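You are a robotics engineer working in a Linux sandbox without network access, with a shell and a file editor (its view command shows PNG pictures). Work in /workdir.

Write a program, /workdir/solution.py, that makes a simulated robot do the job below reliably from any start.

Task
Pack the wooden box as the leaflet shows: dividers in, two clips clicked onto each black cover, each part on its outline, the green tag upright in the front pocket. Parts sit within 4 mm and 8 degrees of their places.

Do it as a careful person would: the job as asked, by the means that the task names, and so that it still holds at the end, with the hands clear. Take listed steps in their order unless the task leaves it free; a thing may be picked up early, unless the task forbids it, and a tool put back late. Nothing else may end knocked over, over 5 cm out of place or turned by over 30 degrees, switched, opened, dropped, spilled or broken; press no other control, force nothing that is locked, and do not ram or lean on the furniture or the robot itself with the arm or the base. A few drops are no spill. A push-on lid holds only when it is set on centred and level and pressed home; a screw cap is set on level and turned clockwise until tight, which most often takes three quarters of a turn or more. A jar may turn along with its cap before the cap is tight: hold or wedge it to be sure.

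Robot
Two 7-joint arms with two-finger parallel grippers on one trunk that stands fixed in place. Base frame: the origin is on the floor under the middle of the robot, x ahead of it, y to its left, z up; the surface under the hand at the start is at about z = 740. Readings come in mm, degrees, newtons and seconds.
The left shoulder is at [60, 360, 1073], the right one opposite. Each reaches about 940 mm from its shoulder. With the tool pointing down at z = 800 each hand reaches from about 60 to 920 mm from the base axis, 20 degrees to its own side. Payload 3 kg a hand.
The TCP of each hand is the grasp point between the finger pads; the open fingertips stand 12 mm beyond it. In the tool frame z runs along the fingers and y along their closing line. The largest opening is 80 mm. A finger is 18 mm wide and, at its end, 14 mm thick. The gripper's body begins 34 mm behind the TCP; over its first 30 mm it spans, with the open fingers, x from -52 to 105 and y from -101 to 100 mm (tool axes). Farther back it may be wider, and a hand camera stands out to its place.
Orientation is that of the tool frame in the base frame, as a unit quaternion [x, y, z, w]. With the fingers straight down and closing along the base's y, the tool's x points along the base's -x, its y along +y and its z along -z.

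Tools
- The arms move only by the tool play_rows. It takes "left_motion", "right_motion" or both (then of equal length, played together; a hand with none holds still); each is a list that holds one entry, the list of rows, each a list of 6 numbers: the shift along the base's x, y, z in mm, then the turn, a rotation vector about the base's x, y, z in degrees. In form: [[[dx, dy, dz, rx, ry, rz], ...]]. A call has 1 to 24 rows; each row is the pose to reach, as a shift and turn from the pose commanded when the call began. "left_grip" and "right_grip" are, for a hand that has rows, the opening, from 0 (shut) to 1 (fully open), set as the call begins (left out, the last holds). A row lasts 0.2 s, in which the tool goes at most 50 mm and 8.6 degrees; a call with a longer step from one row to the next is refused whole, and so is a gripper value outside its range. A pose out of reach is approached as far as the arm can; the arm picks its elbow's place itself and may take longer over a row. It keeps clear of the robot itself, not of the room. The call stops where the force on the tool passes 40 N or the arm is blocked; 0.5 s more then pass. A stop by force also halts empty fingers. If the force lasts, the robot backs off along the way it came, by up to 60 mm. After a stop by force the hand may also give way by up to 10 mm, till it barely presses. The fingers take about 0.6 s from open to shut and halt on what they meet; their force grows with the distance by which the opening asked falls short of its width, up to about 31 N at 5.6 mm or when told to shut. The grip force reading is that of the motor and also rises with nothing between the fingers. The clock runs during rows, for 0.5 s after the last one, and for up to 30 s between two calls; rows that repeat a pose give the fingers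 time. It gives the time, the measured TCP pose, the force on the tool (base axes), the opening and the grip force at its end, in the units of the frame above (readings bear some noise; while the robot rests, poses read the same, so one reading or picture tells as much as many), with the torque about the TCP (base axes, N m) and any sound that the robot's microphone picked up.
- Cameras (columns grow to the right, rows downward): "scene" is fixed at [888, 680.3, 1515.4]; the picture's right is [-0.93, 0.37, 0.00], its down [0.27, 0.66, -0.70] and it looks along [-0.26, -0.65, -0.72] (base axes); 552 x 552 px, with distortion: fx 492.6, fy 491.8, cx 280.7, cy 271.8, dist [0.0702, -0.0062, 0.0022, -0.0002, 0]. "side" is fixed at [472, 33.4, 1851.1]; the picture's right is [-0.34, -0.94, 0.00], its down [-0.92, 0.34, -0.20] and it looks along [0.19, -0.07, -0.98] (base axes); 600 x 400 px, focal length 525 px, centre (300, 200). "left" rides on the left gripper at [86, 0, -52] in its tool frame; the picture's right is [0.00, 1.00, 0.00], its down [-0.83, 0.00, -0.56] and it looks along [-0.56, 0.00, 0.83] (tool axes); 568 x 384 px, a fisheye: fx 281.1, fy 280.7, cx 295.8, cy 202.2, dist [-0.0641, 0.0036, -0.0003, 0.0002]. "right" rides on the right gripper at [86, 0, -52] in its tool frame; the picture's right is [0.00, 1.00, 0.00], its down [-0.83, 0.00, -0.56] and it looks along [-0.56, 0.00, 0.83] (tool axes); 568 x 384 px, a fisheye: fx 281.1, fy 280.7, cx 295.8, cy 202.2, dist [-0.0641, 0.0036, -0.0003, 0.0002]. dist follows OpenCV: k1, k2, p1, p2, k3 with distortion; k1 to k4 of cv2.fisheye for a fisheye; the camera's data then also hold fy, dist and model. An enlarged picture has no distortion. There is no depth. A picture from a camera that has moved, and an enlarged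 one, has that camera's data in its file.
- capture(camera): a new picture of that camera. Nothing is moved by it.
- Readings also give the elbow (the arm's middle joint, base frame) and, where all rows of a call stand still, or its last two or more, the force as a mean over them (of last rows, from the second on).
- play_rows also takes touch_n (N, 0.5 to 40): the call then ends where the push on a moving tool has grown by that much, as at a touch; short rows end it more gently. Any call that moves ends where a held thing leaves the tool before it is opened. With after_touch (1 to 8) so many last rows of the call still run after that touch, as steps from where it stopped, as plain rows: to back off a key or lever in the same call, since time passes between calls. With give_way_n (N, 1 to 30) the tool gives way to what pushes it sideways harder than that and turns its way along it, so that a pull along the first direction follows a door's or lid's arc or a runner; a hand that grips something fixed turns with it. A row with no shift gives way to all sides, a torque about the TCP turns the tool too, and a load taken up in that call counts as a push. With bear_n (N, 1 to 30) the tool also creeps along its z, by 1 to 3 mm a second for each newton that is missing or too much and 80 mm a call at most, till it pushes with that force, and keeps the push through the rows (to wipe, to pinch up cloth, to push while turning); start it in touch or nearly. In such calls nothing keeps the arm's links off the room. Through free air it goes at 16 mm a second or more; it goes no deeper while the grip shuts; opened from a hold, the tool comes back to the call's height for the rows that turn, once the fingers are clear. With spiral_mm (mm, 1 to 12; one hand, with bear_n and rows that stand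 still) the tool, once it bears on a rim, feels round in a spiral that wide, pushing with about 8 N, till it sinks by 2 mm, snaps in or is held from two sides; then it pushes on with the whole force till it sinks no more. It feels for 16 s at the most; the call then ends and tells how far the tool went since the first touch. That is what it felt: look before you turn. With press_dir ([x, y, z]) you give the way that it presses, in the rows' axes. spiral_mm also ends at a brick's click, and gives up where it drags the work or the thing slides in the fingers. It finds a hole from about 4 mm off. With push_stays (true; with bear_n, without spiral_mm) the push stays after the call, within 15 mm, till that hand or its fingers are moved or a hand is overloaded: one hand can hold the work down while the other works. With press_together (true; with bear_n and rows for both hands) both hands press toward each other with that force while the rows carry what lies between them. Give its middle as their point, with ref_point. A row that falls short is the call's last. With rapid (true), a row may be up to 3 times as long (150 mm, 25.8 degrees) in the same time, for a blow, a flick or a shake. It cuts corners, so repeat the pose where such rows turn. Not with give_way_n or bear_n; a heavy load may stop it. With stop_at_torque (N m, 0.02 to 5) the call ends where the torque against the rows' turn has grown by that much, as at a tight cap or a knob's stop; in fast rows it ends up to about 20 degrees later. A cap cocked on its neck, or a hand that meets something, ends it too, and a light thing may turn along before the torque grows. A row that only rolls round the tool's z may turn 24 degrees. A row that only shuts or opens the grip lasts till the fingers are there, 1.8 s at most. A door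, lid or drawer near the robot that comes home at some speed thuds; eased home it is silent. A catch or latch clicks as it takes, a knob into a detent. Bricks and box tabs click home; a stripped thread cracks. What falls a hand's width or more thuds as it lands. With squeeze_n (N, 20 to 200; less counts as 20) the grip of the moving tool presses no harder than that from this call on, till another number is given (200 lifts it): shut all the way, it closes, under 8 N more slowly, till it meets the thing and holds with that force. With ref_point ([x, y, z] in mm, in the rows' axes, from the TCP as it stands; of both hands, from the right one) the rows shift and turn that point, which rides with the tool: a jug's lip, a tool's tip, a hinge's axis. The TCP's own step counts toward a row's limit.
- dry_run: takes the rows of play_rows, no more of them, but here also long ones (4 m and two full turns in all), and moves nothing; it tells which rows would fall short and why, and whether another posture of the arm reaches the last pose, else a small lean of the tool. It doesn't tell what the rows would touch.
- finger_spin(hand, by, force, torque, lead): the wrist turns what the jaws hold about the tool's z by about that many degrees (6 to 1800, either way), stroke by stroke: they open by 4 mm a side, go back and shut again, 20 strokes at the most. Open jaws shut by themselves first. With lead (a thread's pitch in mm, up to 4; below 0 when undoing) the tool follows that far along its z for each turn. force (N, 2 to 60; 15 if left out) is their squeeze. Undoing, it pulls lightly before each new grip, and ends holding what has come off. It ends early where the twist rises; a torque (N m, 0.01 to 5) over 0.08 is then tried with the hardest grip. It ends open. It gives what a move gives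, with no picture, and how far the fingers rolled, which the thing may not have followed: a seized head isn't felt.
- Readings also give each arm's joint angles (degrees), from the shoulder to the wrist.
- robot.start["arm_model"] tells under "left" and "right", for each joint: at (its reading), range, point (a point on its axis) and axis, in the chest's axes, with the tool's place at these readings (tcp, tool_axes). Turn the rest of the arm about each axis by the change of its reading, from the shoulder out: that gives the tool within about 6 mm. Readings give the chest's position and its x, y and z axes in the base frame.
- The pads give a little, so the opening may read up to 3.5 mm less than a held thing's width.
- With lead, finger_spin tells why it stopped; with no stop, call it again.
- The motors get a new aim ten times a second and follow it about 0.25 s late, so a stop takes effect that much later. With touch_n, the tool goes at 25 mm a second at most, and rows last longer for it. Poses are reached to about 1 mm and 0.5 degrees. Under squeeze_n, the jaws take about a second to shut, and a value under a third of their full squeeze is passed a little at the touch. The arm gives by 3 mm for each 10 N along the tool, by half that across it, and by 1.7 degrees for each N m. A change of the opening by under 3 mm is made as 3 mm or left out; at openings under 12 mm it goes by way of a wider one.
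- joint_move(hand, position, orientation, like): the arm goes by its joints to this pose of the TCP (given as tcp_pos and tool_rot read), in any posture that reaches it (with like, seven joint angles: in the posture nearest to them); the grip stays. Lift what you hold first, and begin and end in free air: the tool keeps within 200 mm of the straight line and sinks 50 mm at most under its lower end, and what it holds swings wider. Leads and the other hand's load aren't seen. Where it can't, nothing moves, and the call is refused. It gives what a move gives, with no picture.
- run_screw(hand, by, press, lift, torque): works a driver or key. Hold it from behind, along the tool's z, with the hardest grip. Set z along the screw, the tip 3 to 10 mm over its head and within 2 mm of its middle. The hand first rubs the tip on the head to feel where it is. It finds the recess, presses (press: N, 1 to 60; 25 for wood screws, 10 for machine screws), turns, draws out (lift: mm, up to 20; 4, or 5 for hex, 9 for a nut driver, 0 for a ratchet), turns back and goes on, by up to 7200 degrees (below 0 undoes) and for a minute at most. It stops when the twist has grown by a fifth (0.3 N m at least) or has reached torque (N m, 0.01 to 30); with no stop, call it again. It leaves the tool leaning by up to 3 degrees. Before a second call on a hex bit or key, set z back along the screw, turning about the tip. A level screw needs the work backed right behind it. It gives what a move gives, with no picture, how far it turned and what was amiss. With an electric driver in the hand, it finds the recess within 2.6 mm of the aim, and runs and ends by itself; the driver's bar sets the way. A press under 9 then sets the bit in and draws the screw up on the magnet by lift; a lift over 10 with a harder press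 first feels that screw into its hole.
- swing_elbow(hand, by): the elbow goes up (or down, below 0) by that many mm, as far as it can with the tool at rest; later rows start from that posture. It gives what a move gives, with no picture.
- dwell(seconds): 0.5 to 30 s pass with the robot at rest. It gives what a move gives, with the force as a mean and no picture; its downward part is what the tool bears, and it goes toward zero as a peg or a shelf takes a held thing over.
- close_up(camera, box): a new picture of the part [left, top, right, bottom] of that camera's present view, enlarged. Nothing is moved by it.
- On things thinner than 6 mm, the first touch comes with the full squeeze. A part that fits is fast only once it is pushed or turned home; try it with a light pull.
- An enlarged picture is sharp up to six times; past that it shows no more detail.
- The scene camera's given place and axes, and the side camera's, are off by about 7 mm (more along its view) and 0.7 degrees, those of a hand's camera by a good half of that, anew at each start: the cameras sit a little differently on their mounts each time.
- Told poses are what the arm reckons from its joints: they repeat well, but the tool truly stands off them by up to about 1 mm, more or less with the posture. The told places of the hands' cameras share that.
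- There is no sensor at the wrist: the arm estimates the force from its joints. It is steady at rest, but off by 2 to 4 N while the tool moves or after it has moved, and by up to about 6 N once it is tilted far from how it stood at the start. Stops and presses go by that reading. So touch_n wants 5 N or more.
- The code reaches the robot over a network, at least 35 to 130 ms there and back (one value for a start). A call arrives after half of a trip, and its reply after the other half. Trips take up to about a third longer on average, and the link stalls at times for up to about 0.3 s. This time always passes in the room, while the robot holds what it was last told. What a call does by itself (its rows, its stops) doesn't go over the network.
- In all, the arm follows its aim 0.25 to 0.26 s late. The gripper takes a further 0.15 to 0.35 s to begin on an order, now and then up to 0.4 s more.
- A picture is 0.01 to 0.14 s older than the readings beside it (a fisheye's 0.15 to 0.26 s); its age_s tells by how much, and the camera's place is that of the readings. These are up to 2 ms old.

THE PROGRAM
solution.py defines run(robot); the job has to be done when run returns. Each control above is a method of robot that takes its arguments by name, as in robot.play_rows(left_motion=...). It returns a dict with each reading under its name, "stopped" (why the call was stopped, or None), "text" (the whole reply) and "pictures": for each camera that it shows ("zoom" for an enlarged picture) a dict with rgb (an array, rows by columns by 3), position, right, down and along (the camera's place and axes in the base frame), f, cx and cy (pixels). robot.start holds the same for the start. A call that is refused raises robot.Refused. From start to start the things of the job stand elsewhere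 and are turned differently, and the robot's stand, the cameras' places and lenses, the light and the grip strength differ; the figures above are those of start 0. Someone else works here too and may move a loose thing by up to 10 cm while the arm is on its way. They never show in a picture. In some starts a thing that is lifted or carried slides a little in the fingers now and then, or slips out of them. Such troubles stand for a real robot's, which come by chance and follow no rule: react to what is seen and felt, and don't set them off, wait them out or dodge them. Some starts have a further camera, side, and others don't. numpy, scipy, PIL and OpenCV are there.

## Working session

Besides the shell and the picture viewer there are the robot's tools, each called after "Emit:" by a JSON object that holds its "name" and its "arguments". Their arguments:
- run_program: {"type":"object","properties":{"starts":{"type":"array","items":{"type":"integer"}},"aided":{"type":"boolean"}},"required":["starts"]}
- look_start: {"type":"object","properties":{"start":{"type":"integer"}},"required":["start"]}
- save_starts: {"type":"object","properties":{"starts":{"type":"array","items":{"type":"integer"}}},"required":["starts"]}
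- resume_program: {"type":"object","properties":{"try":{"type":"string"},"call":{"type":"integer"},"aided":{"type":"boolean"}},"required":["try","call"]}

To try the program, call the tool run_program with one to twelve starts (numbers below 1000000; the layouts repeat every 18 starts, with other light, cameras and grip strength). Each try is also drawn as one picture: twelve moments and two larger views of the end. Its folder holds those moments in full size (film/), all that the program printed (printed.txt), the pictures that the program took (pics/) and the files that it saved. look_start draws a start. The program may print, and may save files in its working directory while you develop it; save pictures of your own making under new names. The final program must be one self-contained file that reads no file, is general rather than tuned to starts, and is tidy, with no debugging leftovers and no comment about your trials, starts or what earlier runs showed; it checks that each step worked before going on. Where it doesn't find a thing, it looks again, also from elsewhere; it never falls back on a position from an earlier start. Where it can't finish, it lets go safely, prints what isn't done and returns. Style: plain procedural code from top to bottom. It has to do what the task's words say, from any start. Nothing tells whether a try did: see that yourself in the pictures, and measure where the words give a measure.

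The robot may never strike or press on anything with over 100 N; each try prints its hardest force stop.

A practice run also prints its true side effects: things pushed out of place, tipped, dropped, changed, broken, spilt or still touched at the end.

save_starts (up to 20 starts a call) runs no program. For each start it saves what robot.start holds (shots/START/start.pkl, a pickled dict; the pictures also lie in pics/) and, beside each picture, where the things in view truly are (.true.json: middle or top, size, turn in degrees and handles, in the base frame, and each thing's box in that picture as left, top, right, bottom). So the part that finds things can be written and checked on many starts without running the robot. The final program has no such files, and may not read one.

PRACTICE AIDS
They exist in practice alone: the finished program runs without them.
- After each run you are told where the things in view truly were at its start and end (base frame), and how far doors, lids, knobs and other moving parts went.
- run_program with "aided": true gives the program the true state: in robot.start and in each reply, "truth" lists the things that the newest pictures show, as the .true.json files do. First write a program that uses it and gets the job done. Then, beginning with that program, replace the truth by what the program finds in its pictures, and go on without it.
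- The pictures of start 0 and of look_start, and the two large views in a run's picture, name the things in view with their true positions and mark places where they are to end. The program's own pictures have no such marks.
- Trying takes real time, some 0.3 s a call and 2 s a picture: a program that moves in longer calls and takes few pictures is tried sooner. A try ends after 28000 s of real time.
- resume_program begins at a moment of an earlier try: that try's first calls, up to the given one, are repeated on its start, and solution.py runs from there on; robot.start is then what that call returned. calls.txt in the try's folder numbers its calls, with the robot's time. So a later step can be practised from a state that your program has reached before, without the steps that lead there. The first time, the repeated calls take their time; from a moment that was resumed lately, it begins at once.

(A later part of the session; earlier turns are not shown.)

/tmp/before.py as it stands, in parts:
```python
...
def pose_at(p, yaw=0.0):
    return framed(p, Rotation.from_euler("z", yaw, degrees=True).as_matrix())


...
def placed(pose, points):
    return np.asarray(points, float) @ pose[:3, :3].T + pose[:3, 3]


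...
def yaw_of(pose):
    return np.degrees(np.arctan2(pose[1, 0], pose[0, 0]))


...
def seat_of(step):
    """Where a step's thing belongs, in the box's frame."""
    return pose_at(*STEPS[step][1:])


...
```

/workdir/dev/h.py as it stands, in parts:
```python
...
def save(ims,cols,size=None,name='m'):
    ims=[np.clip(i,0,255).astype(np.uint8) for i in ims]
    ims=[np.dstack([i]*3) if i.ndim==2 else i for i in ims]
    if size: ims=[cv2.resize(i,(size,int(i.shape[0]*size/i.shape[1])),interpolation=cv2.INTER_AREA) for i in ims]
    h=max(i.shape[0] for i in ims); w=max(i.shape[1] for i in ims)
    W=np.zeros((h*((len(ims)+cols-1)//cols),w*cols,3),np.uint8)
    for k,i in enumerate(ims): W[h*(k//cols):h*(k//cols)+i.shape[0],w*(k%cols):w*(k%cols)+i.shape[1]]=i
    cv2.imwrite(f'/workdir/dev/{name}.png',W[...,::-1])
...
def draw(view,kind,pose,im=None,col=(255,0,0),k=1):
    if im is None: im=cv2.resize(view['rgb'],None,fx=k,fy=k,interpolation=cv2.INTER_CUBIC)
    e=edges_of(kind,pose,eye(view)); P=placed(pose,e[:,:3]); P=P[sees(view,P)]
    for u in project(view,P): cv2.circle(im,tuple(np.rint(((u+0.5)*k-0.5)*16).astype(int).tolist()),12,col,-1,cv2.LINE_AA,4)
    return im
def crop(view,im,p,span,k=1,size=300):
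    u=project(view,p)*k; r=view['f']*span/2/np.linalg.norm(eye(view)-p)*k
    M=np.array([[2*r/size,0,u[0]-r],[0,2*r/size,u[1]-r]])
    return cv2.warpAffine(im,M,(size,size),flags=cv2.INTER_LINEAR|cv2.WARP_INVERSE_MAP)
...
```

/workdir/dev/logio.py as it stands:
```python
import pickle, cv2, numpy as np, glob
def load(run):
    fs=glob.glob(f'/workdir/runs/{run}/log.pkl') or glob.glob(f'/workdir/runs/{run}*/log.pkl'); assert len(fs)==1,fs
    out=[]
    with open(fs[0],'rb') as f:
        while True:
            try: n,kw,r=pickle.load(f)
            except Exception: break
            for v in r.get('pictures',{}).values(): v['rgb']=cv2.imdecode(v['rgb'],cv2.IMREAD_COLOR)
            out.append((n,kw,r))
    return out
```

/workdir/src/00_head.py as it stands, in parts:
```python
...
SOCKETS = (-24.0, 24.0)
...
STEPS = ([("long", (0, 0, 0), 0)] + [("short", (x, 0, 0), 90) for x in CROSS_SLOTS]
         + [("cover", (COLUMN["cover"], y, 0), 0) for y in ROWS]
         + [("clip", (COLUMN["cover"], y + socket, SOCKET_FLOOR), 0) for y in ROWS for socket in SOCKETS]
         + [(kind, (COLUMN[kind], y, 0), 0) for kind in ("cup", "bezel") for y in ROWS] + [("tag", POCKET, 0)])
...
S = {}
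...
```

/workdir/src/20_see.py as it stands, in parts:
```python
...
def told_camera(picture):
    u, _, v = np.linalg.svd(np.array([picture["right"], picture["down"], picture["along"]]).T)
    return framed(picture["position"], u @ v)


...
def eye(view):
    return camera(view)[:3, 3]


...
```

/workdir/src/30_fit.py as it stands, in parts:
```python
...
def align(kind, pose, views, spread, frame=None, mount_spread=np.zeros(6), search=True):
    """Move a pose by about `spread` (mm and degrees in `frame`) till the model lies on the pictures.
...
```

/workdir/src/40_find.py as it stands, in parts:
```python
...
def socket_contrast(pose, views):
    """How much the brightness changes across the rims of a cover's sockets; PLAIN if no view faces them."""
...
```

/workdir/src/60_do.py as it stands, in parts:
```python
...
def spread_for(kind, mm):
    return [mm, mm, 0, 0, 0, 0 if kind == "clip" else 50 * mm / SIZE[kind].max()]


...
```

View /workdir/dev/m.png

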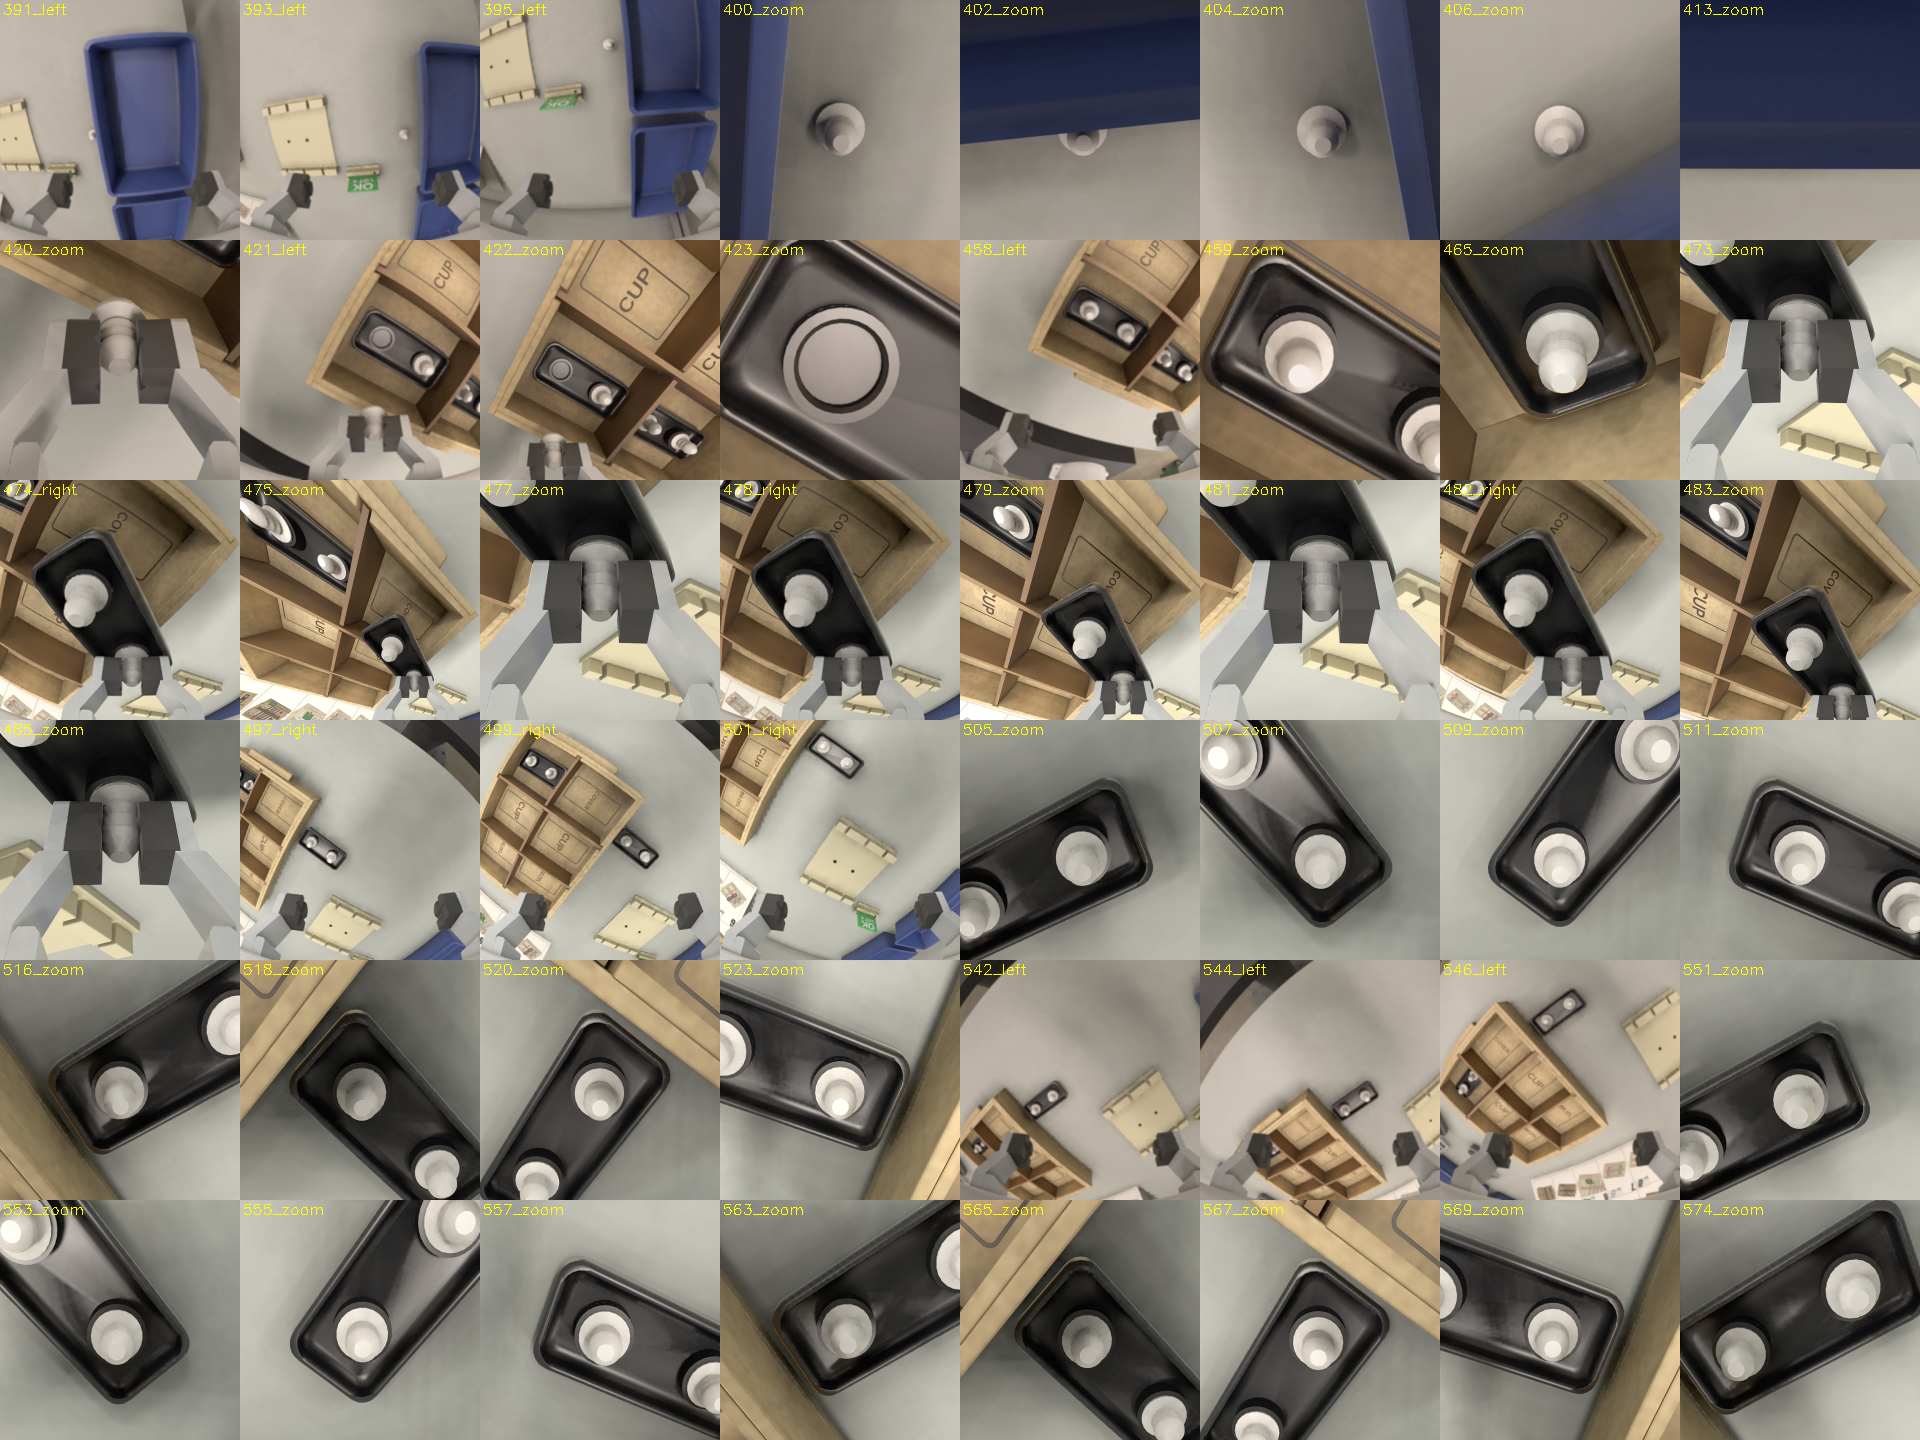

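```bash
cd /workdir/dev; cat ../runs/034_start179/pics/459_zoom.json | head -c 500; echo; cat > t41.py <<'E'
from h import *
import json
def pic(n):
    f=glob.glob(f'/workdir/runs/034_start179/pics/{n}_*.png')[0]; j=json.load(open(f[:-4]+'.json')); rgb=cv2.imread(f)[...,::-1].copy()
    return dict(j,rgb=rgb,colour=rgb.astype(np.float32),hand='left',tool=told_camera(j),blocks=[((0,0,-900),(1,1,-899))])
S.update(mount={'left':np.eye(4)},things=[dict(kind=STEPS[s][0],step=s,pose=np.eye(4),on=None) for s in range(3)],load=None,grey={'left':np.log([140,138,130])})
box=pose_at([585,-242,750],-2)@pose_at([0,4.5,0]); ims=[]
for n in(421,458):
    S['box']=box; S['mount']={'left':np.eye(4)}; v=pic(n)
    b,q,_=align('box',box,[v],[6,6,4,0.5,0.5,1.5]); b,q,_=align('box',b,[v],[2,2,2,0.5,0.5,0.5])
    v['tool']=box@np.linalg.inv(b)@v['tool']
    for mm in(3,4,6):
        c,qq,sh=align('cover',box@seat_of(4),[v],spread_for('cover',mm)); o=np.linalg.inv(box@seat_of(4))@c
        print(n,'box q %.2f'%q,mm,'cover off',o[:2,3],'turn %.1f q %.2f'%(yaw_of(o),qq),'contrast %.2f'%socket_contrast(c,[v]),[placed(o,[0,y,0])[:2]-[0,y] for y in SOCKETS])
    ims.append(crop(v,draw(v,'cover',c,k=3),c[:3,3],170,3,500))
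    w=pic(n+1); w['tool']=box@np.linalg.inv(b)@w['tool']; ims.append(cv2.resize(draw(w,'cover',c),(500,500)))
save(ims,4)
E
python t41.py; sed -n '372,414p' ../runs/034_start179/calls.txt | awk '{printf "%s:%s%s ",$1,$2,($4=="play_rows"?"":"("$4")")}'
```

```text
{"position": [539.0, -132.3, 943.9], "right": [0.4658, -0.8848, -0.0048], "down": [-0.7313, -0.388, 0.5609], "along": [-0.4981, -0.2578, -0.8279], "f": 1461.3, "cx": 217.4, "cy": 757.9, "age_s": 0.198}
421 box q 0.69 3 cover off [ 0.48 -0.96] turn -0.7 q 0.44 contrast 1.26 [array([ 0.17, -0.96]), array([ 0.79, -0.96])]
421 box q 0.69 4 cover off [ 0.48 -0.96] turn -0.7 q 0.44 contrast 1.26 [array([ 0.17, -0.96]), array([ 0.79, -0.96])]
421 box q 0.69 6 cover off [ 0.48 -0.96] turn -0.8 q 0.44 contrast 1.26 [array([ 0.16, -0.96]), array([ 0.8 , -0.96])]
458 box q 0.72 3 cover off [-0.27  1.09] turn -0.3 q 0.45 contrast 1.69 [array([-0.38,  1.09]), array([-0.16,  1.09])]
458 box q 0.72 4 cover off [-0.27  1.1 ] turn -0.3 q 0.45 contrast 1.69 [array([-0.38,  1.1 ]), array([-0.17,  1.1 ])]
458 box q 0.72 6 cover off [-0.27  1.1 ] turn -0.3 q 0.45 contrast 1.69 [array([-0.38,  1.1 ]), array([-0.17,  1.1 ])]
372:718.5 373:720.1 374:721.4 375:726.8 376:726.9(close_up) 377:727.1(capture) 378:727.3(close_up) 379:727.5(close_up) 380:728.8 381:732.5 382:733.5 383:734.6 384:735.7 385:736.5 386:738.1 387:739.7 388:740.6 389:741.4 390:742.3 391:743.2 392:744.0 393:744.8 394:745.7 395:746.5 396:747.4 397:748.2 398:749.1 399:749.9 400:750.8 401:751.6 402:752.5 403:753.3 404:754.2 405:755.0 406:755.9 407:756.7 408:758.2 409:760.0 410:761.5 411:763.1 412:765.2 413:765.3(capture) 414:765.5(close_up) 
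```

View /workdir/dev/m.png

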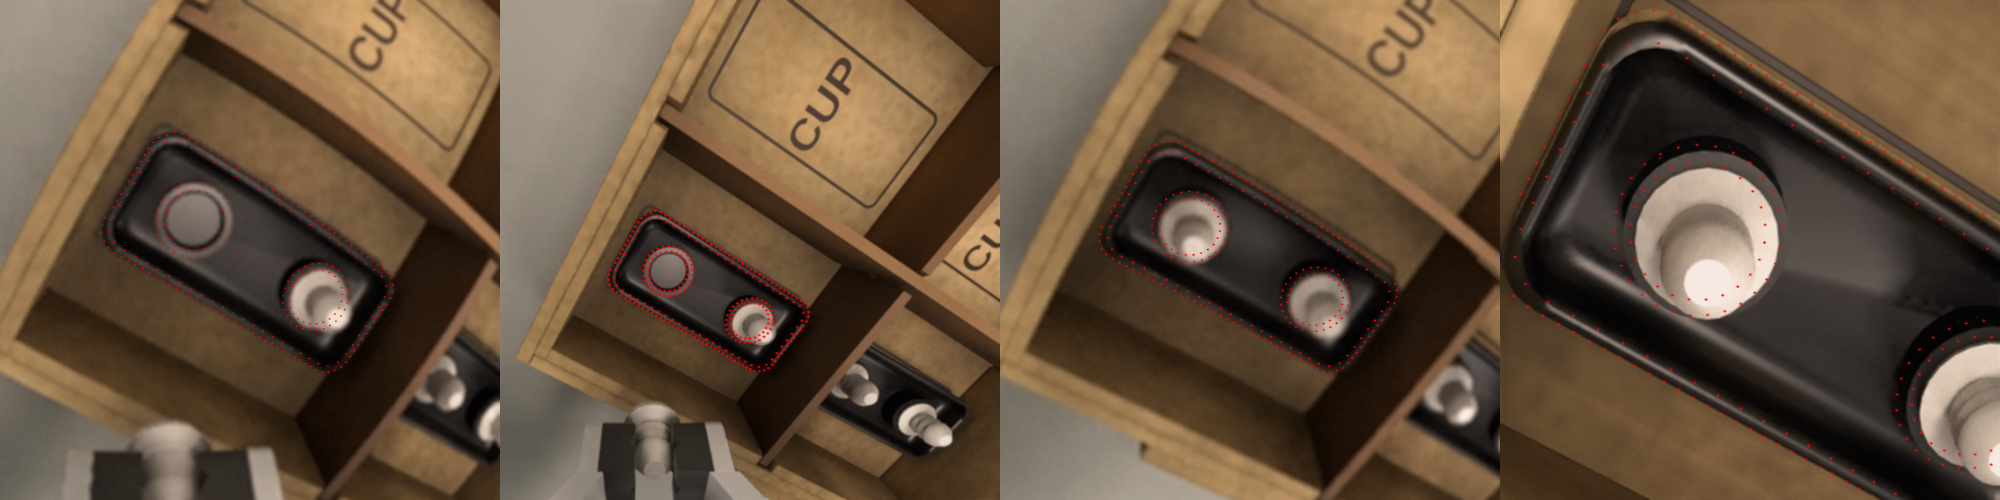

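```bash
cd /workdir; md5sum solution.py old/final_034.py; wc -l solution.py src/*; cat src/60_do.py
```

```text
7bae2927ac291fe3c3010dbb550a5413  solution.py
7bae2927ac291fe3c3010dbb550a5413  old/final_034.py
  2137 solution.py
    91 src/00_head.py
   101 src/05_pose.py
   125 src/10_arm.py
   110 src/20_see.py
   215 src/30_fit.py
   242 src/40_find.py
   155 src/45_fallen.py
   376 src/50_plan.py
   692 src/60_do.py
    55 src/70_run.py
  4299 total

# ------------------------------------------------------------------ getting about

def load_points(hand):
    """Points of the hand and of what it holds, in the tool's frame."""
    points, load = [BODY, finger_points(width(hand))], load_of(hand)
    if load:
        corners = corners_of(load["thing"]["kind"])
        points.append(placed(load["pose"], lattice(corners.min(0), corners.max(0), 8)))
    return np.vstack(points)


def clear_height(hand, poses):
    """By how much the poses have to be raised for the hand and its load to pass over everything."""
    load = load_of(hand)
    points, margin = np.vstack([placed(pose, load_points(hand)) for pose in poses]), 12.0
    if load and load["way"]["rest"] == FLAT:
        margin += abs(load["way"]["tips"][0]) / 3
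    return max(0.0, margin - room_gap(points), margin - height_over(points, obstacles(but=load and load["thing"]), margin))


def travel(hand, pose):
    """Go to a pose, or as near as the arm reaches: up as far as needed, across and down. False if it didn't get there."""
    start, pose = S["aim"][hand], in_reach(hand, pose)
    level = max(start[2, 3], pose[2, 3])
    ends = [raised(end, level - end[2, 3]) for end in (start, pose)]
    lift = clear_height(hand, between(hand, *ends, 12) + ends)
    ends = [in_reach(hand, raised(end, lift)) for end in ends]
    poses = []
    for a, b, step in zip([start] + ends, ends + [pose], (20, 35, 20)):
        if np.abs(change_of(a, b)).max() > 0.01:
            poses += [in_reach(hand, on_the_way) for on_the_way in between(hand, a, b, step)]
    return play(hand, poses + [pose]) or np.abs(change_of(tool_pose(hand), pose)).max() < 12


def rest_pose(hand):
    return tool_at(PARKED[hand], 0, -10)


def straighten(hand):
    """Give an arm its first posture back if its elbow has wandered round."""
    if abs(S["read"][hand + "_joint angles"][2]) < 45 or S["load"]:
        return
    pose = shifted(rest_pose(hand), [90, -SIDE[hand] * 220, 0])
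    travel(hand, raised(S["aim"][hand], (pose - S["aim"][hand])[2, 3]))
    note("straighten", hand, S["read"][hand + "_joint angles"])
    with contextlib.suppress(S["robot"].Refused):
        S["read"] = S["robot"].joint_move(hand=hand, position=pose[:3, 3].tolist(), like=S["posture"][hand],
                                          orientation=Rotation.from_matrix(pose[:3, :3]).as_quat().tolist())
        S["aim"][hand] = tool_pose(hand)
    note("straightened", hand, S["read"][hand + "_joint angles"], S["read"]["stopped"])


def use(hand):
    """Get the other hand out of the way and this one ready."""
    other = OTHER[hand]
    straighten(other)
    if np.abs(change_of(S["aim"][other], rest_pose(other))).max() > 5:
        travel(other, rest_pose(other))
    straighten(hand)


def look_past(hand, at=None, span=None):
    """A picture in which what the hand holds counts as being in the way."""
    view, load = look(hand, at, span), load_of(hand)
    if load:
        corners = placed(load["pose"], corners_of(load["thing"]["kind"]))
        view["blocks"].append((corners.min(0) - 2, corners.max(0) + 2))
    return view


def look_from(hand, pose):
    travel(hand, pose)
    return look_past(hand)


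def look_round(hand, p):
    """Pictures of the table round a point."""
    yaw = bearing(hand, p)
    return [look_from(hand, tool_at(placed(pose_at([p[0], p[1], TABLE], yaw), spot), yaw, pitch))
            for spot, pitch in (((-60, 70, 250), -15), ((-60, -70, 250), -15), ((70, 0, 250), -5))]


# ------------------------------------------------------------------ surveying the table

def sweep(shift):
    """Pictures of the whole table from both hands."""
    views = []
    for hand in SIDE:
        use(hand)
        set_grip(hand, 80)
        spots = [(560, y, 300, -20) for y in (460, 290, 120)] + [(740, y, 260, 0) for y in (120, 290, 460)]
        views += [look_from(hand, tool_at([x + shift, SIDE[hand] * (y - shift), TABLE + z], 0, pitch))
                  for x, y, z, pitch in spots]
    return views


def box_views(hand, turns):
    """Enlarged pictures of the box from above, with the hand turned by each of `turns`."""
    middle, views = S["box"][:3, 3], []
    for by, height in turns:
        travel(hand, tool_at(middle + [0, 0, height], bearing(hand, middle) + by, -8))
        views.append(view_of(hand, S["robot"].close_up(camera=hand, box=[126, 10, 466, 350])["pictures"]["zoom"]))
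    return views


def learn_box(views):
    """Find the box, seat both hand cameras by its outlines and read which way round it stands."""
    S["box"] = rough_box(views, (300, -650), (1000, 650))
    for hand in ("right", "left"):
        use(hand)
        close = box_views(hand, [(0, 200), (-SIDE[hand] * 90, 170), (-SIDE[hand] * 45, 140), (SIDE[hand] * 45, 170)])
        if not calibrate(close + best_views([view for view in views if view["hand"] == hand], S["box"][:3, 3], 2)):
            S["box"] = None
            return False
        note("calibrated", hand, change_of(S["told mount"][hand], S["mount"][hand]), S["box"][:3, 3], yaw_of(S["box"]))
    S["box"] = max((S["box"], S["box"] @ pose_at([0, 0, 0], 180)), key=lambda box: label_match(box, close))
    return True


def new_thing(kind, pose):
    """A loose thing. It is packed by `step`, clicked `on` a cover and `sure` once it has been seen from all round."""
    return dict(kind=kind, pose=pose, step=None, on=None, sure=False)


def missing(kind):
    return COUNT[kind] - sum(thing["kind"] == kind for thing in S["things"])


def list_things(views):
    """List anew the loose things that the views show standing on the table or in the box."""
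    S["things"] = packed(*COUNT)
    box, middle = (S["box"], np.array(BOX_OUTER) + 3), S["box"][:2, 3]
    for kind, inside in itertools.product(COUNT, (False, True)):
        if not missing(kind) or (inside and kind in PLATES):
            continue
        taken = [(thing["pose"], SIZE[thing["kind"]][:2] / 2 + (14 if thing["kind"] in PLATES and thing["step"] is None else 3))
                 for thing in S["things"]]
        if inside:
            found = [pose for pose in find(kind, views, middle - 190, middle + 190, TABLE + FLOOR, taken)
                     if covers(*box, pose[:3, 3])]
        else:
            found = find(kind, views, WORK_LOW, WORK_HIGH, TABLE + (RACK_FOOT if kind in PLATES else 0), taken + [box])
        for pose in found:
            if missing(kind) and not any(covers(other, half + SIZE[kind].min() / 2, pose[:3, 3]) for other, half in taken):
                S["things"].append(new_thing(kind, pose))
                taken.append((pose, SIZE[kind][:2] / 2 + 3))
    note("things", [(t["kind"], *np.rint([*t["pose"][:2, 3], yaw_of(t["pose"])]).astype(int).tolist()) for t in S["things"] if t["step"] is None])


def move_box(box):
    for thing in packed(*COUNT):
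        thing["pose"] = box @ np.linalg.inv(S["box"]) @ thing["pose"]
    S["box"] = box


def fit_box(views, start, mm):
    """Correct the box's pose, which is within about `mm` of `start`; False if the views don't show it there."""
    box, quality, shown = align("box", start, views, [mm, mm, 0, 0, 0, mm / 4])
    note("box", change_of(S["box"], box)[[0, 1, 5]], quality, shown, pic=(views[-1], "box", box))
    if quality > 0.5 and shown > 0.1:
        move_box(box)
    return quality > 0.5 and shown > 0.1


def follow_box(views):
    """Find the box again where it may have been moved to."""
    if fit_box(views, S["box"], 3.0):
        return True
    rough = rough_box(views, S["box"][:2, 3] - 330, S["box"][:2, 3] + 330)
    move_box(min(twins("box", rough), key=lambda box: abs(wrap(yaw_of(box) - yaw_of(S["box"])))))
    return fit_box(views, S["box"], 7.0) and fit_box(views, S["box"], 2.0)


def close_views(kind, p):
    """Enlarged pictures of a place from all round."""
    hand, views = nearer_hand(p), []
    use(hand)
    set_grip(hand, 80)
    for turn in (-115, -40, 40, 115):
        yaw = easy_yaw(hand, p) + turn
        spot = placed(pose_at([*p[:2], TABLE], yaw), [35, 0, 120 + SIZE[kind].max() / 3])
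        travel(hand, tool_at(spot, yaw))
        views.append(look(hand, p, 1.3 * SIZE[kind].max() + 50))
    return views


def search(thing, views, low, high, best):
    """Look closely where the views show a thing and where it last was; True if it is found with a score over `best`."""
    kind, places, found = thing["kind"], [], None
    likely = [pose for _, pose in find_anyhow(thing, views, np.array(low), np.array(high))]
    for rough in likely[:1] + [thing["pose"]] + likely[1:]:
        p = np.minimum(middle_of(kind, rough), [np.inf, np.inf, TABLE + FLOOR + RIM])
        if best < 0.7 and len(places) < 4 and all(np.linalg.norm(p[:2] - other) > 25 for other in places):
            places.append(p[:2])
            close = close_views(kind, p)
            for score, pose in find_anyhow(thing, close, p[:2] - 20, p[:2] + 20):
                if score > best:
                    best, found = score, pose
                    note("FOUND", kind, score, middle_of(kind, found), tilt_of(found), pic=(marked(kind, close[1]), kind, found))
    if found is not None:
        place(thing, found)
        thing["sure"] = True
    return found is not None


def survey():
    """Look over the table, from other places too if need be, till the box and all things are found."""
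    for shift in (0, 45, -35):
        views = sweep(shift)
        S["grey"] = {hand: table_grey([view for view in views if view["hand"] == hand]) for hand in SIDE}
        if not (learn_box(views) if S["box"] is None else follow_box(best_views(views, S["box"][:3, 3] + [0, 0, RIM], 3))):
            continue
        S["room"] = map_room(views)
        list_things(views)
        if not packed(*COUNT):
            S["rack"] = max(S["rack"], [thing["pose"] for thing in S["things"] if thing["kind"] in DIVIDERS], key=len)
            S["stand"] = S["stand"] or [thing["pose"] for thing in S["things"] if thing["kind"] == "tag"]
        for kind in COUNT:
            for _ in range(missing(kind)):
                thing = new_thing(kind, S["box"])
                if search(thing, views, WORK_LOW, WORK_HIGH, 0.42):
                    S["things"].append(thing)
        if not any(map(missing, COUNT)):
            return
    if S["box"] is None:
        raise Stuck("the box was not found")


def look_again(hand, thing):
    """Look for a thing that isn't where it should be: near there first, then everywhere."""
    thing["step"], p = None, middle_of(thing["kind"], thing["pose"])
    use(hand)
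    set_grip(hand, 80)
    views = look_round(hand, p)
    fit_box(views, S["box"], 3.0)
    if not search(thing, views, p[:2] - 190, p[:2] + 190, 0.55):
        survey()


# ------------------------------------------------------------------ measuring from close by

def spread_for(kind, mm):
    return [mm, mm, 0, 0, 0, 0 if kind == "clip" else 50 * mm / SIZE[kind].max()]


def measure(hand, kind, pose, mm=3.0):
    """The pose of a thing that stands about at `pose`, from where the hand is; None if it isn't there."""
    view = look_past(hand, placed(pose, [0, 0, SIZE[kind][2] / 2]), 1.5 * SIZE[kind].max() + 25)
    found, quality, shown = align(kind, pose, [view], spread_for(kind, mm))
    good = quality > 0.75 or (quality > (0.45 if kind in PLATES else 0.33) and right_colour(kind, found, [view]))
    good = good and shown > 0.3 and whole_length(kind, found, [view])
    good = good and (kind != "cover" or socket_contrast(found, [view]) >= PLAIN)
    note("measure", kind, change_of(pose, found)[[0, 1, 5]], quality, shown, good, pic=(view, kind, found))
    return found if good else None


def track_box(hand):
    """Correct the box's pose by a picture from where the hand is; False if the hand had to go and look for it."""
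    if fit_box([look_past(hand)], S["box"], 2.0):
        return True
    if not follow_box(look_round(hand, S["box"][:3, 3])) and not follow_box(look_round(hand, S["box"][:3, 3] + [50, 0, 0])):
        raise Stuck("the box was not found again")
    return False


def in_hand(hand, roll):
    """Look whether the held thing has tipped or slid in the fingers. A divider shows only its edge there."""
    load = S["load"]
    kind = load["thing"]["kind"]
    if kind in DIVIDERS or load["way"]["rest"] != UPRIGHT:
        return
    view = look(hand, placed(tool_pose(hand) @ load["pose"], [0, 0, SIZE[kind][2] / 2]), 1.5 * SIZE[kind].max() + 25)
    expected, tip = view["tool"] @ load["pose"], 0.7 + abs(roll) / 2
    if kind == "clip":
        spreads = [0.8, 0.7, 0.5, 0.5, 0, 0], [0.8, 0.7, 4, 0.5, 0, 0]
    else:
        spreads = [0.1, 0.7, 0.1, tip, 0.1, 0.7], [1.5, 0.7, 5, tip, 4, 0.7]
    still, slid = (align(kind, expected, [view], spread, view["tool"]) for spread in spreads)
    moved = np.linalg.norm(placed(slid[0], corners_of(kind)) - placed(still[0], corners_of(kind)), axis=1).max()
    pose, quality, _ = slid if slid[1] > max(0.5, still[1] + 0.1) and moved > 3.2 else still
    note("in hand", kind, change_of(load["pose"], np.linalg.inv(view["tool"]) @ pose), still[1], slid[1], moved, pic=(view, kind, pose))
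    if quality > 0.4:
        load["pose"] = np.linalg.inv(view["tool"]) @ pose


def place(thing, pose):
    """Note a thing's new pose, and that of the clips on it."""
    for clip in S["things"]:
        if clip["on"] is thing:
            clip["pose"] = pose @ np.linalg.inv(thing["pose"]) @ clip["pose"]
    thing["pose"] = pose


# ------------------------------------------------------------------ taking and putting

def view_point(hand, kind, pose, on):
    """The tool pose from which a thing is measured for the grip `on`: for a plate, one that faces it."""
    if kind not in PLATES or abs(on[1, 1]) < 0.5 or tilt_of(pose) > 45:
        return raised(pose @ on, 60)
    above = placed(pose, [0, 0, SIZE[kind][2] + 30 + 0.38 * SIZE[kind][0]])
    middle = easy_yaw(hand, above)
    return tool_at(above, middle + wrap(yaw_of(pose) + 90 - middle, 180))


def load_up(thing, key):
    """Count a thing as carried in the hold `key`."""
    way = GRIPS[thing["kind"]][key[1]]
    S["load"] = dict(thing=thing, key=key, hand=key[0], way=way, pose=np.linalg.inv(tool_on(way, key[2])))
    thing.update(step=None, on=None)


def unload():
    """Count the carried thing as lying where the hand has it."""
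    load, S["load"] = S["load"], None
    place(load["thing"], tool_pose(load["hand"]) @ load["pose"])


def locate(job, on):
    """Go over a thing and, if it stands level, measure it from there; its pose, or None if it isn't there."""
    hand, thing = job["hand"], job["thing"]
    kind, pose, sure = thing["kind"], job["start"], thing["sure"]
< truncated lines 338-368 >
...ks, 0) + 0.5, 2, 6) if way["rest"] == FLAT else 0
    if kind in PLATES or up[2] < 0.99:
        travel(hand, raised(over, 20))
    short = np.inf
    if move(hand, over, step=10, rest=1):
        if way["rest"] != UPRIGHT:
            settle(hand, over)
        short = lower(hand, shifted(pose @ on, -deeper * up)) - deeper
    if short < 2.5:
        set_grip(hand, way["hold"])
        if abs(width(hand) - way["hold"]) < 1:
            S["empty"].append(middle_of(kind, pose))
    note("take", kind, hand, short, width(hand), push(hand))
    if short >= 2.5 or not holding(hand, way):
        set_grip(hand, way["before"])
        move(hand, in_reach(hand, shifted(S["aim"][hand], 60 * up)), step=10)
        return False
    load_up(thing, job["key"])
    if deeper:
        S["load"]["pose"] = np.linalg.inv(tool_pose(hand)) @ pose
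    move(hand, raised(S["aim"][hand], 25 if kind in PLATES else 12), step=5)
    return True


def drag(thing, hand, tool, way, motions):
    """Press on a thing with shut fingers and slide it along."""
    kind, pose = thing["kind"], thing["pose"]
    note("== drag", kind, hand, angles(hand, tool), tool[:3, 3], change_of(tool, motions[-1] @ tool)[[0, 1, 5]])
    S["tried"].append((way, middle_of(kind, pose)))
    use(hand)
    set_grip(hand, 0)
    if not travel(hand, raised(tool, 25)):
        return
    settle(hand, raised(tool, 15))
    depth = placed(tool, finger_points(0))[:, 2].min() - TABLE
    felt = lower(hand, raised(tool, -depth), 1.5) - depth
    note("felt", felt, depth, push(hand))
    pressed, blocks, points = S["aim"][hand], obstacles(but=thing), np.vstack([BODY, finger_points(0)])
    stages = [pressed] + list(itertools.takewhile(lambda stage: gap_to(placed(stage, points), blocks) > -1,
                                                  (motion @ pressed for motion in motions)))
    if 1 - depth < felt < 4.5:
        play(hand, [row for a, b in zip(stages, stages[1:]) for row in between(hand, a, b, 5)], bear_n=6)
        place(thing, shifted(pose, (tool_pose(hand) - pressed)[:3, 3] / 2))
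    move(hand, in_reach(hand, raised(tool_pose(hand), 50)), step=8)


def lean_in(hand, tool):
    """Bring a hand upright to its own side of a meeting and lean it from there into the pose."""
    travel(hand, tool_at([tool[0, 3], SIDE[hand] * 230, MEETING[2]], angles(hand, tool)[0]))
    move(hand, tool, step=20, rest=1)
    settle(hand, tool)


def swung(hand):
    """The pose in the giving tool of a divider, which may have swung in its fingers, as the other hand's camera sees it."""
    load = S["load"]
    kind, giver, views = load["thing"]["kind"], tool_pose(load["hand"]), [marked(load["thing"]["kind"], look(hand))]
    poses = [pose_at([0, 0, 8]) @ nudge([0, 0, 0, 0, swing, 0]) @ pose_at([0, 0, -8]) @ load["pose"]
             for swing in np.arange(-30, 30.1, 0.5)]
    scores = [agreement(kind, giver @ pose, views) for pose in poses]
    note("swing", np.argmax(scores) / 2 - 30, max(scores), scores[60], pic=(views[0], kind, giver @ poses[np.argmax(scores)]))
    return poses[np.argmax(scores)] if max(scores) > 0.3 else load["pose"]


def hand_over(job):
    """Pass the held thing to the other hand; False if that didn't get hold of it."""
    giver, (key, giving, taking) = job["hand"], job["meeting"]
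    hand, way = key[0], GRIPS[job["thing"]["kind"]][key[1]]
    lean_in(giver, giving)
    set_grip(hand, way["before"])
    lean_in(hand, taking @ pose_at([0, 0, -45]))
    if job["thing"]["kind"] in DIVIDERS:
        S["load"]["pose"] = swung(hand)
        move(giver, tool_for(giving @ np.linalg.inv(tool_on(job["way"], 0))), step=5, rest=1)
    lower(hand, taking)
    set_grip(hand, way["hold"])
    note("handover", change_of(tool_pose(hand), taking), width(hand), S["read"][hand + "_contact_force"])
    taken = holding(hand, way)
    if taken:
        load_up(job["thing"], key)
    free, opening = (giver, job["way"]["after"]) if taken else (hand, way["before"])
    set_grip(free, opening)
    move(free, S["aim"][free] @ pose_at([0, 0, -60]), step=6)
    use(OTHER[free])
    return taken


def let_go(hand):
    """Open the grip and draw the hand straight up."""
    opening = S["load"]["way"]["after"]
    unload()
    set_grip(hand, opening)
    move(hand, raised(S["aim"][hand], 22), step=5)
    move(hand, in_reach(hand, raised(S["aim"][hand], 45)), step=15, rest=1)


def tool_for(pose):
    """The tool pose that brings the carried thing to `pose`."""
    return pose @ np.linalg.inv(S["load"]["pose"])


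def next_offset(step):
    """A small shift for this attempt at a step: none at first, then to each side in turn."""
    S["attempts"][step] += 1
    return pose_at([*RETRIES[(S["attempts"][step] - 1) % len(RETRIES)], 0])


def press_clip(hand, seated):
    """Push the held clip down into its socket, keeping it on the socket's axis, till it clicks."""
    S["heard"], idle = "", push(hand)
    for _ in range(26):
        miss, force = (seated - tool_pose(hand))[:3, 3], push(hand) - idle
        note(" press", miss, force, S["heard"])
        if "snap" in S["heard"] or force > 30 or (force > 9 and miss[2] < -3.2) or miss[2] > 5:
            break
        move(hand, shifted(S["aim"][hand], [*(0.6 * miss[:2]), -0.9]))
    note("pressed", miss, force, S["heard"])
    for _ in range(8):
        if push(hand) - idle > 3:
            move(hand, shifted(S["aim"][hand], [*(0.6 * (seated - tool_pose(hand))[:2, 3]), 1.2]))
    return "snap" in S["heard"]


def cover_under(step):
    return min(packed("cover"), key=lambda cover: np.linalg.norm((cover["pose"] - S["box"] @ seat_of(step))[:3, 3]))


def goal_of(step):
    """Where a step's thing has to go now: for a clip, the socket of the cover as that lies."""
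    goal = S["box"] @ seat_of(step)
    if STEPS[step][0] != "clip":
        return goal
    sockets = [cover_under(step)["pose"] @ pose_at([0, y, SOCKET_FLOOR]) for y in SOCKETS]
    return min(sockets, key=lambda socket: np.linalg.norm((socket - goal)[:3, 3]))


def find_socket(hand, step):
    """The middle of a socket's floor, measured past the clip in the hand; None if it isn't seen."""
    cover = cover_under(step)
    found = measure(hand, "cover", cover["pose"], 2.0)
    if found is None:
        return None
    place(cover, found)
    socket = raised(goal_of(step), -SOCKET_FLOOR)
    view = look_past(hand, placed(socket, [0, 0, SOCKET_TOP]), 45)
    found, quality, _ = align("socket", socket, [view], [0.8, 0.8, 0, 0, 0, 0])
    note("socket", change_of(socket, found)[:2], quality, pic=(view, "socket", found))
    return placed(found if quality > 0.4 else socket, [0, 0, SOCKET_FLOOR])


def put_clip(job):
    """Click the held clip into its socket; False if it is still in the hand."""
    hand, step, yaw = job["hand"], job["step"], yaw_of(job["end"])
    for attempt in range(3):
        over = tool_for(pose_at(goal_of(step)[:3, 3] + [0, 0, RIM + 15], yaw))
        travel(hand, shifted(over, placed(pose_at([0, 0, 0], yaw), [45, 0, 10 * attempt])))
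        in_hand(hand, 0)
        socket = find_socket(hand, step) if track_box(hand) else None
        if socket is None:
            continue
        seated = tool_for(pose_at(socket, yaw) @ next_offset(step))
        if move(hand, raised(seated, RIM), rest=1) and lower(hand, raised(seated, 6.5), 3.0) < 2:
            settle(hand, raised(seated, 6.0))
            if press_clip(hand, seated):
                let_go(hand)
                job["thing"].update(on=cover_under(step), pose=goal_of(step))
                S["clicked"].add(step)
                return True
        move(hand, raised(seated, RIM), step=6)
    return False


def set_down(hand, end):
    """Lower the held thing till it stands at `end`, feeling for the slot with the tag; gives how far above that it stopped."""
    kind, short = S["load"]["thing"]["kind"], 0
    past = -0.3 if kind in PLATES else 0.3
    for aside in (0, 1.5, -1.5, 3, -3) if kind == "tag" and tilt_of(end) < 4 else (0,):
        tool = tool_for(end @ pose_at([0, aside, 0]))
        if aside:
            move(hand, raised(S["aim"][hand], 6), step=6)
            move(hand, raised(tool, short + 5), step=3, rest=1)
        short = lower(hand, raised(tool, 3)) + 3
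        if short < 4.5:
            short = lower(hand, raised(tool, -past), 1.0) - past
        note("put", kind, hand, short, push(hand), aside)
        if short < 4.5:
            break
    return short


def put_in_box(job):
    """Set the held thing on its place in the box; False if it is still in the hand."""
    hand, kind = job["hand"], job["thing"]["kind"]
    seat, near = np.linalg.inv(S["box"]) @ job["end"], np.linalg.norm((job["end"] - job["start"])[:3, 3]) < 12
    above = RIM + 15 - seat[2, 3]
    for attempt in range(3):
        height = 12
        if attempt or not near:
            travel(hand, raised(tool_for(S["box"] @ seat), above))
            in_hand(hand, job["roll"])
            height = above - 9
            if not track_box(hand):
                continue
        end = S["box"] @ seat @ next_offset(job["step"])
        move(hand, raised(tool_for(end), height), step=10, rest=1)
        settle(hand, raised(tool_for(end), height))
        if set_down(hand, end) < (14 if kind in DIVIDERS else 2.8):
            let_go(hand)
            place(job["thing"], end)
            return True
        move(hand, in_reach(hand, raised(tool_for(end), above + 30)), step=6)
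        if kind in DIVIDERS:
            break
    return False


def put_aside(end, roll):
    """Set the held thing down at a resting place."""
    hand, thing = S["load"]["hand"], S["load"]["thing"]
    travel(hand, raised(tool_for(end), 60 if thing["kind"] in PLATES else 35))
    in_hand(hand, roll)
    move(hand, raised(tool_for(end), 28), step=5, rest=1)
    settle(hand, raised(tool_for(end), 28))
    short = set_down(hand, end)
    let_go(hand)
    place(thing, end)
    return short < 4.5


def press_home(job):
    """Press on a divider with shut fingers; True if its top is felt where that of a seated one is."""
    hand, tips = job["hand"], job["way"]["tips"]
    top = raised(job["thing"]["pose"] @ tool_on(job["way"], job["pitch"]), SIZE["long"][2] - tips[2])
    set_grip(hand, 0)
    travel(hand, raised(top, 30))
    felt = lower(hand, raised(top, -5), 1.5) - 5
    note("felt", felt, push(hand))
    move(hand, raised(top, 40), step=8)
    return abs(felt) < 2.5


def in_place(kind, pose, step):
    """Whether a thing at this pose sits well at a step's place; a clip must also have clicked there."""
    off = np.linalg.inv(goal_of(step)) @ pose
    note("CHECK", kind, off[:3, 3], wrap(yaw_of(off), 180))
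    near = np.linalg.norm(off[:2, 3]) < dict(clip=6, tag=4, cover=2.4).get(kind, 3) and abs(off[2, 3]) < 3 and tilt_of(off) < 8
    return near and (step in S["clicked"] if kind == "clip" else abs(wrap(yaw_of(off), 180)) < 4)


def check(hand, thing):
    """Look whether a packed thing sits at its place in the box; if not, it counts as loose again."""
    kind, yaw = thing["kind"], angles(hand, S["aim"][hand])[0]
    use(hand)
    set_grip(hand, 80)
    for turn, ahead, height in ((0, 35, 150), (0, 0, 130), (40, 20, 170)):
        yaw -= turn * np.sign(yaw - easy_yaw(hand, thing["pose"][:3, 3]))
        over = placed(pose_at(goal_of(thing["step"])[:3, 3] * [1, 1, 0], yaw), [ahead, 0, TABLE + height])
        travel(hand, tool_at(over, yaw))
        found = measure(hand, kind, thing["pose"]) if track_box(hand) else None
        if found is not None:
            place(thing, found)
            if not in_place(kind, found, thing["step"]):
                thing.update(step=None, sure=True)
            return
    look_again(hand, thing)


def put_anywhere(roll):
    """Set the held thing down at the nearest resting place, or else where it was taken."""
    thing = S["load"]["thing"]
    rest = first_resting_place(thing, [S["load"]["key"]], None, obstacles(but=thing))
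    return put_aside(rest[1] if rest else thing["pose"], roll)


def carry(job):
    """Bring the thing just taken to the end of its way and check it there; False if it has to be looked for."""
    hand, thing, step = job["hand"], job["thing"], job["step"]
    kind, upright = thing["kind"], job["way"]["rest"] == UPRIGHT
    if "meeting" in job:
        return put_aside(job["end"], 0) if hand_over(job) else put_anywhere(0) and upright
    if "direct" not in job:
        return put_aside(job["end"], job["roll"]) and upright
    if not (put_clip(job) if kind == "clip" else put_in_box(job)):
        stands = put_anywhere(job["roll"])
        if S["attempts"][step] <= 3:
            return stands
        survey()
        return True
    thing["step"] = step
    if kind in DIVIDERS:
        return press_home(job)
    check(hand, thing)
    if kind == "clip" and thing["step"] is not None and len(packed("clip")) % 2 == 0:
        check(hand, thing["on"])
    return True


def attempt(job):
    """Take a thing and carry it, and look for it if that goes wrong."""
    hand, thing = job["hand"], job["thing"]
    note("== job", thing["kind"], hand, job["key"][1], job["pitch"], job["roll"], job["start"][:2, 3], job["end"][:2, 3], "direct" in job, "meeting" in job, job["cost"])
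    S["tried"].append((job["key"][:2], middle_of(thing["kind"], thing["pose"])))
    try:
        if take(job) and carry(job):
            return
    except Lost:
        hand = S["load"]["hand"]
        unload()
        note("LOST", thing["kind"], thing["pose"][:3, 3])
        move(hand, in_reach(hand, raised(S["aim"][hand], 50)), step=10)
        if thing["kind"] in DIVIDERS and "direct" in job and np.linalg.norm((thing["pose"] - job["end"])[:2, 3]) < 5:
            place(thing, job["end"])
            if press_home(job):
                thing["step"] = job["step"]
                return
    look_again(hand, thing)


def pack(step):
    """Bring a thing one stage nearer to its place for this step, first one that is in the way there; False if there is no way."""
    kind, goal = STEPS[step][0], goal_of(step)
    loose = [thing for thing in S["things"] if thing["kind"] == kind and thing["step"] is None]
    there = [thing for thing in loose if np.linalg.norm((thing["pose"] - goal)[:3, 3]) < 45]
    boxed = [thing for thing in loose if covers(S["box"], np.array(BOX_OUTER), middle_of(kind, thing["pose"]))]
    for thing in there:
        if thing["sure"] and kind not in DIVIDERS and in_place(kind, thing["pose"], step):
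            thing.update(step=step, sure=False, on=cover_under(step) if kind == "clip" else None)
            return True
    for things in (there, boxed, loose):
        job = plan(things, goal) if things else None
        if job:
            attempt(dict(job, step=step))
            return True
        for thing in things:
            way = plan_drag(thing)
            if way:
                drag(thing, *way)
                look_again(way[0], thing)
                return True
    return False
```

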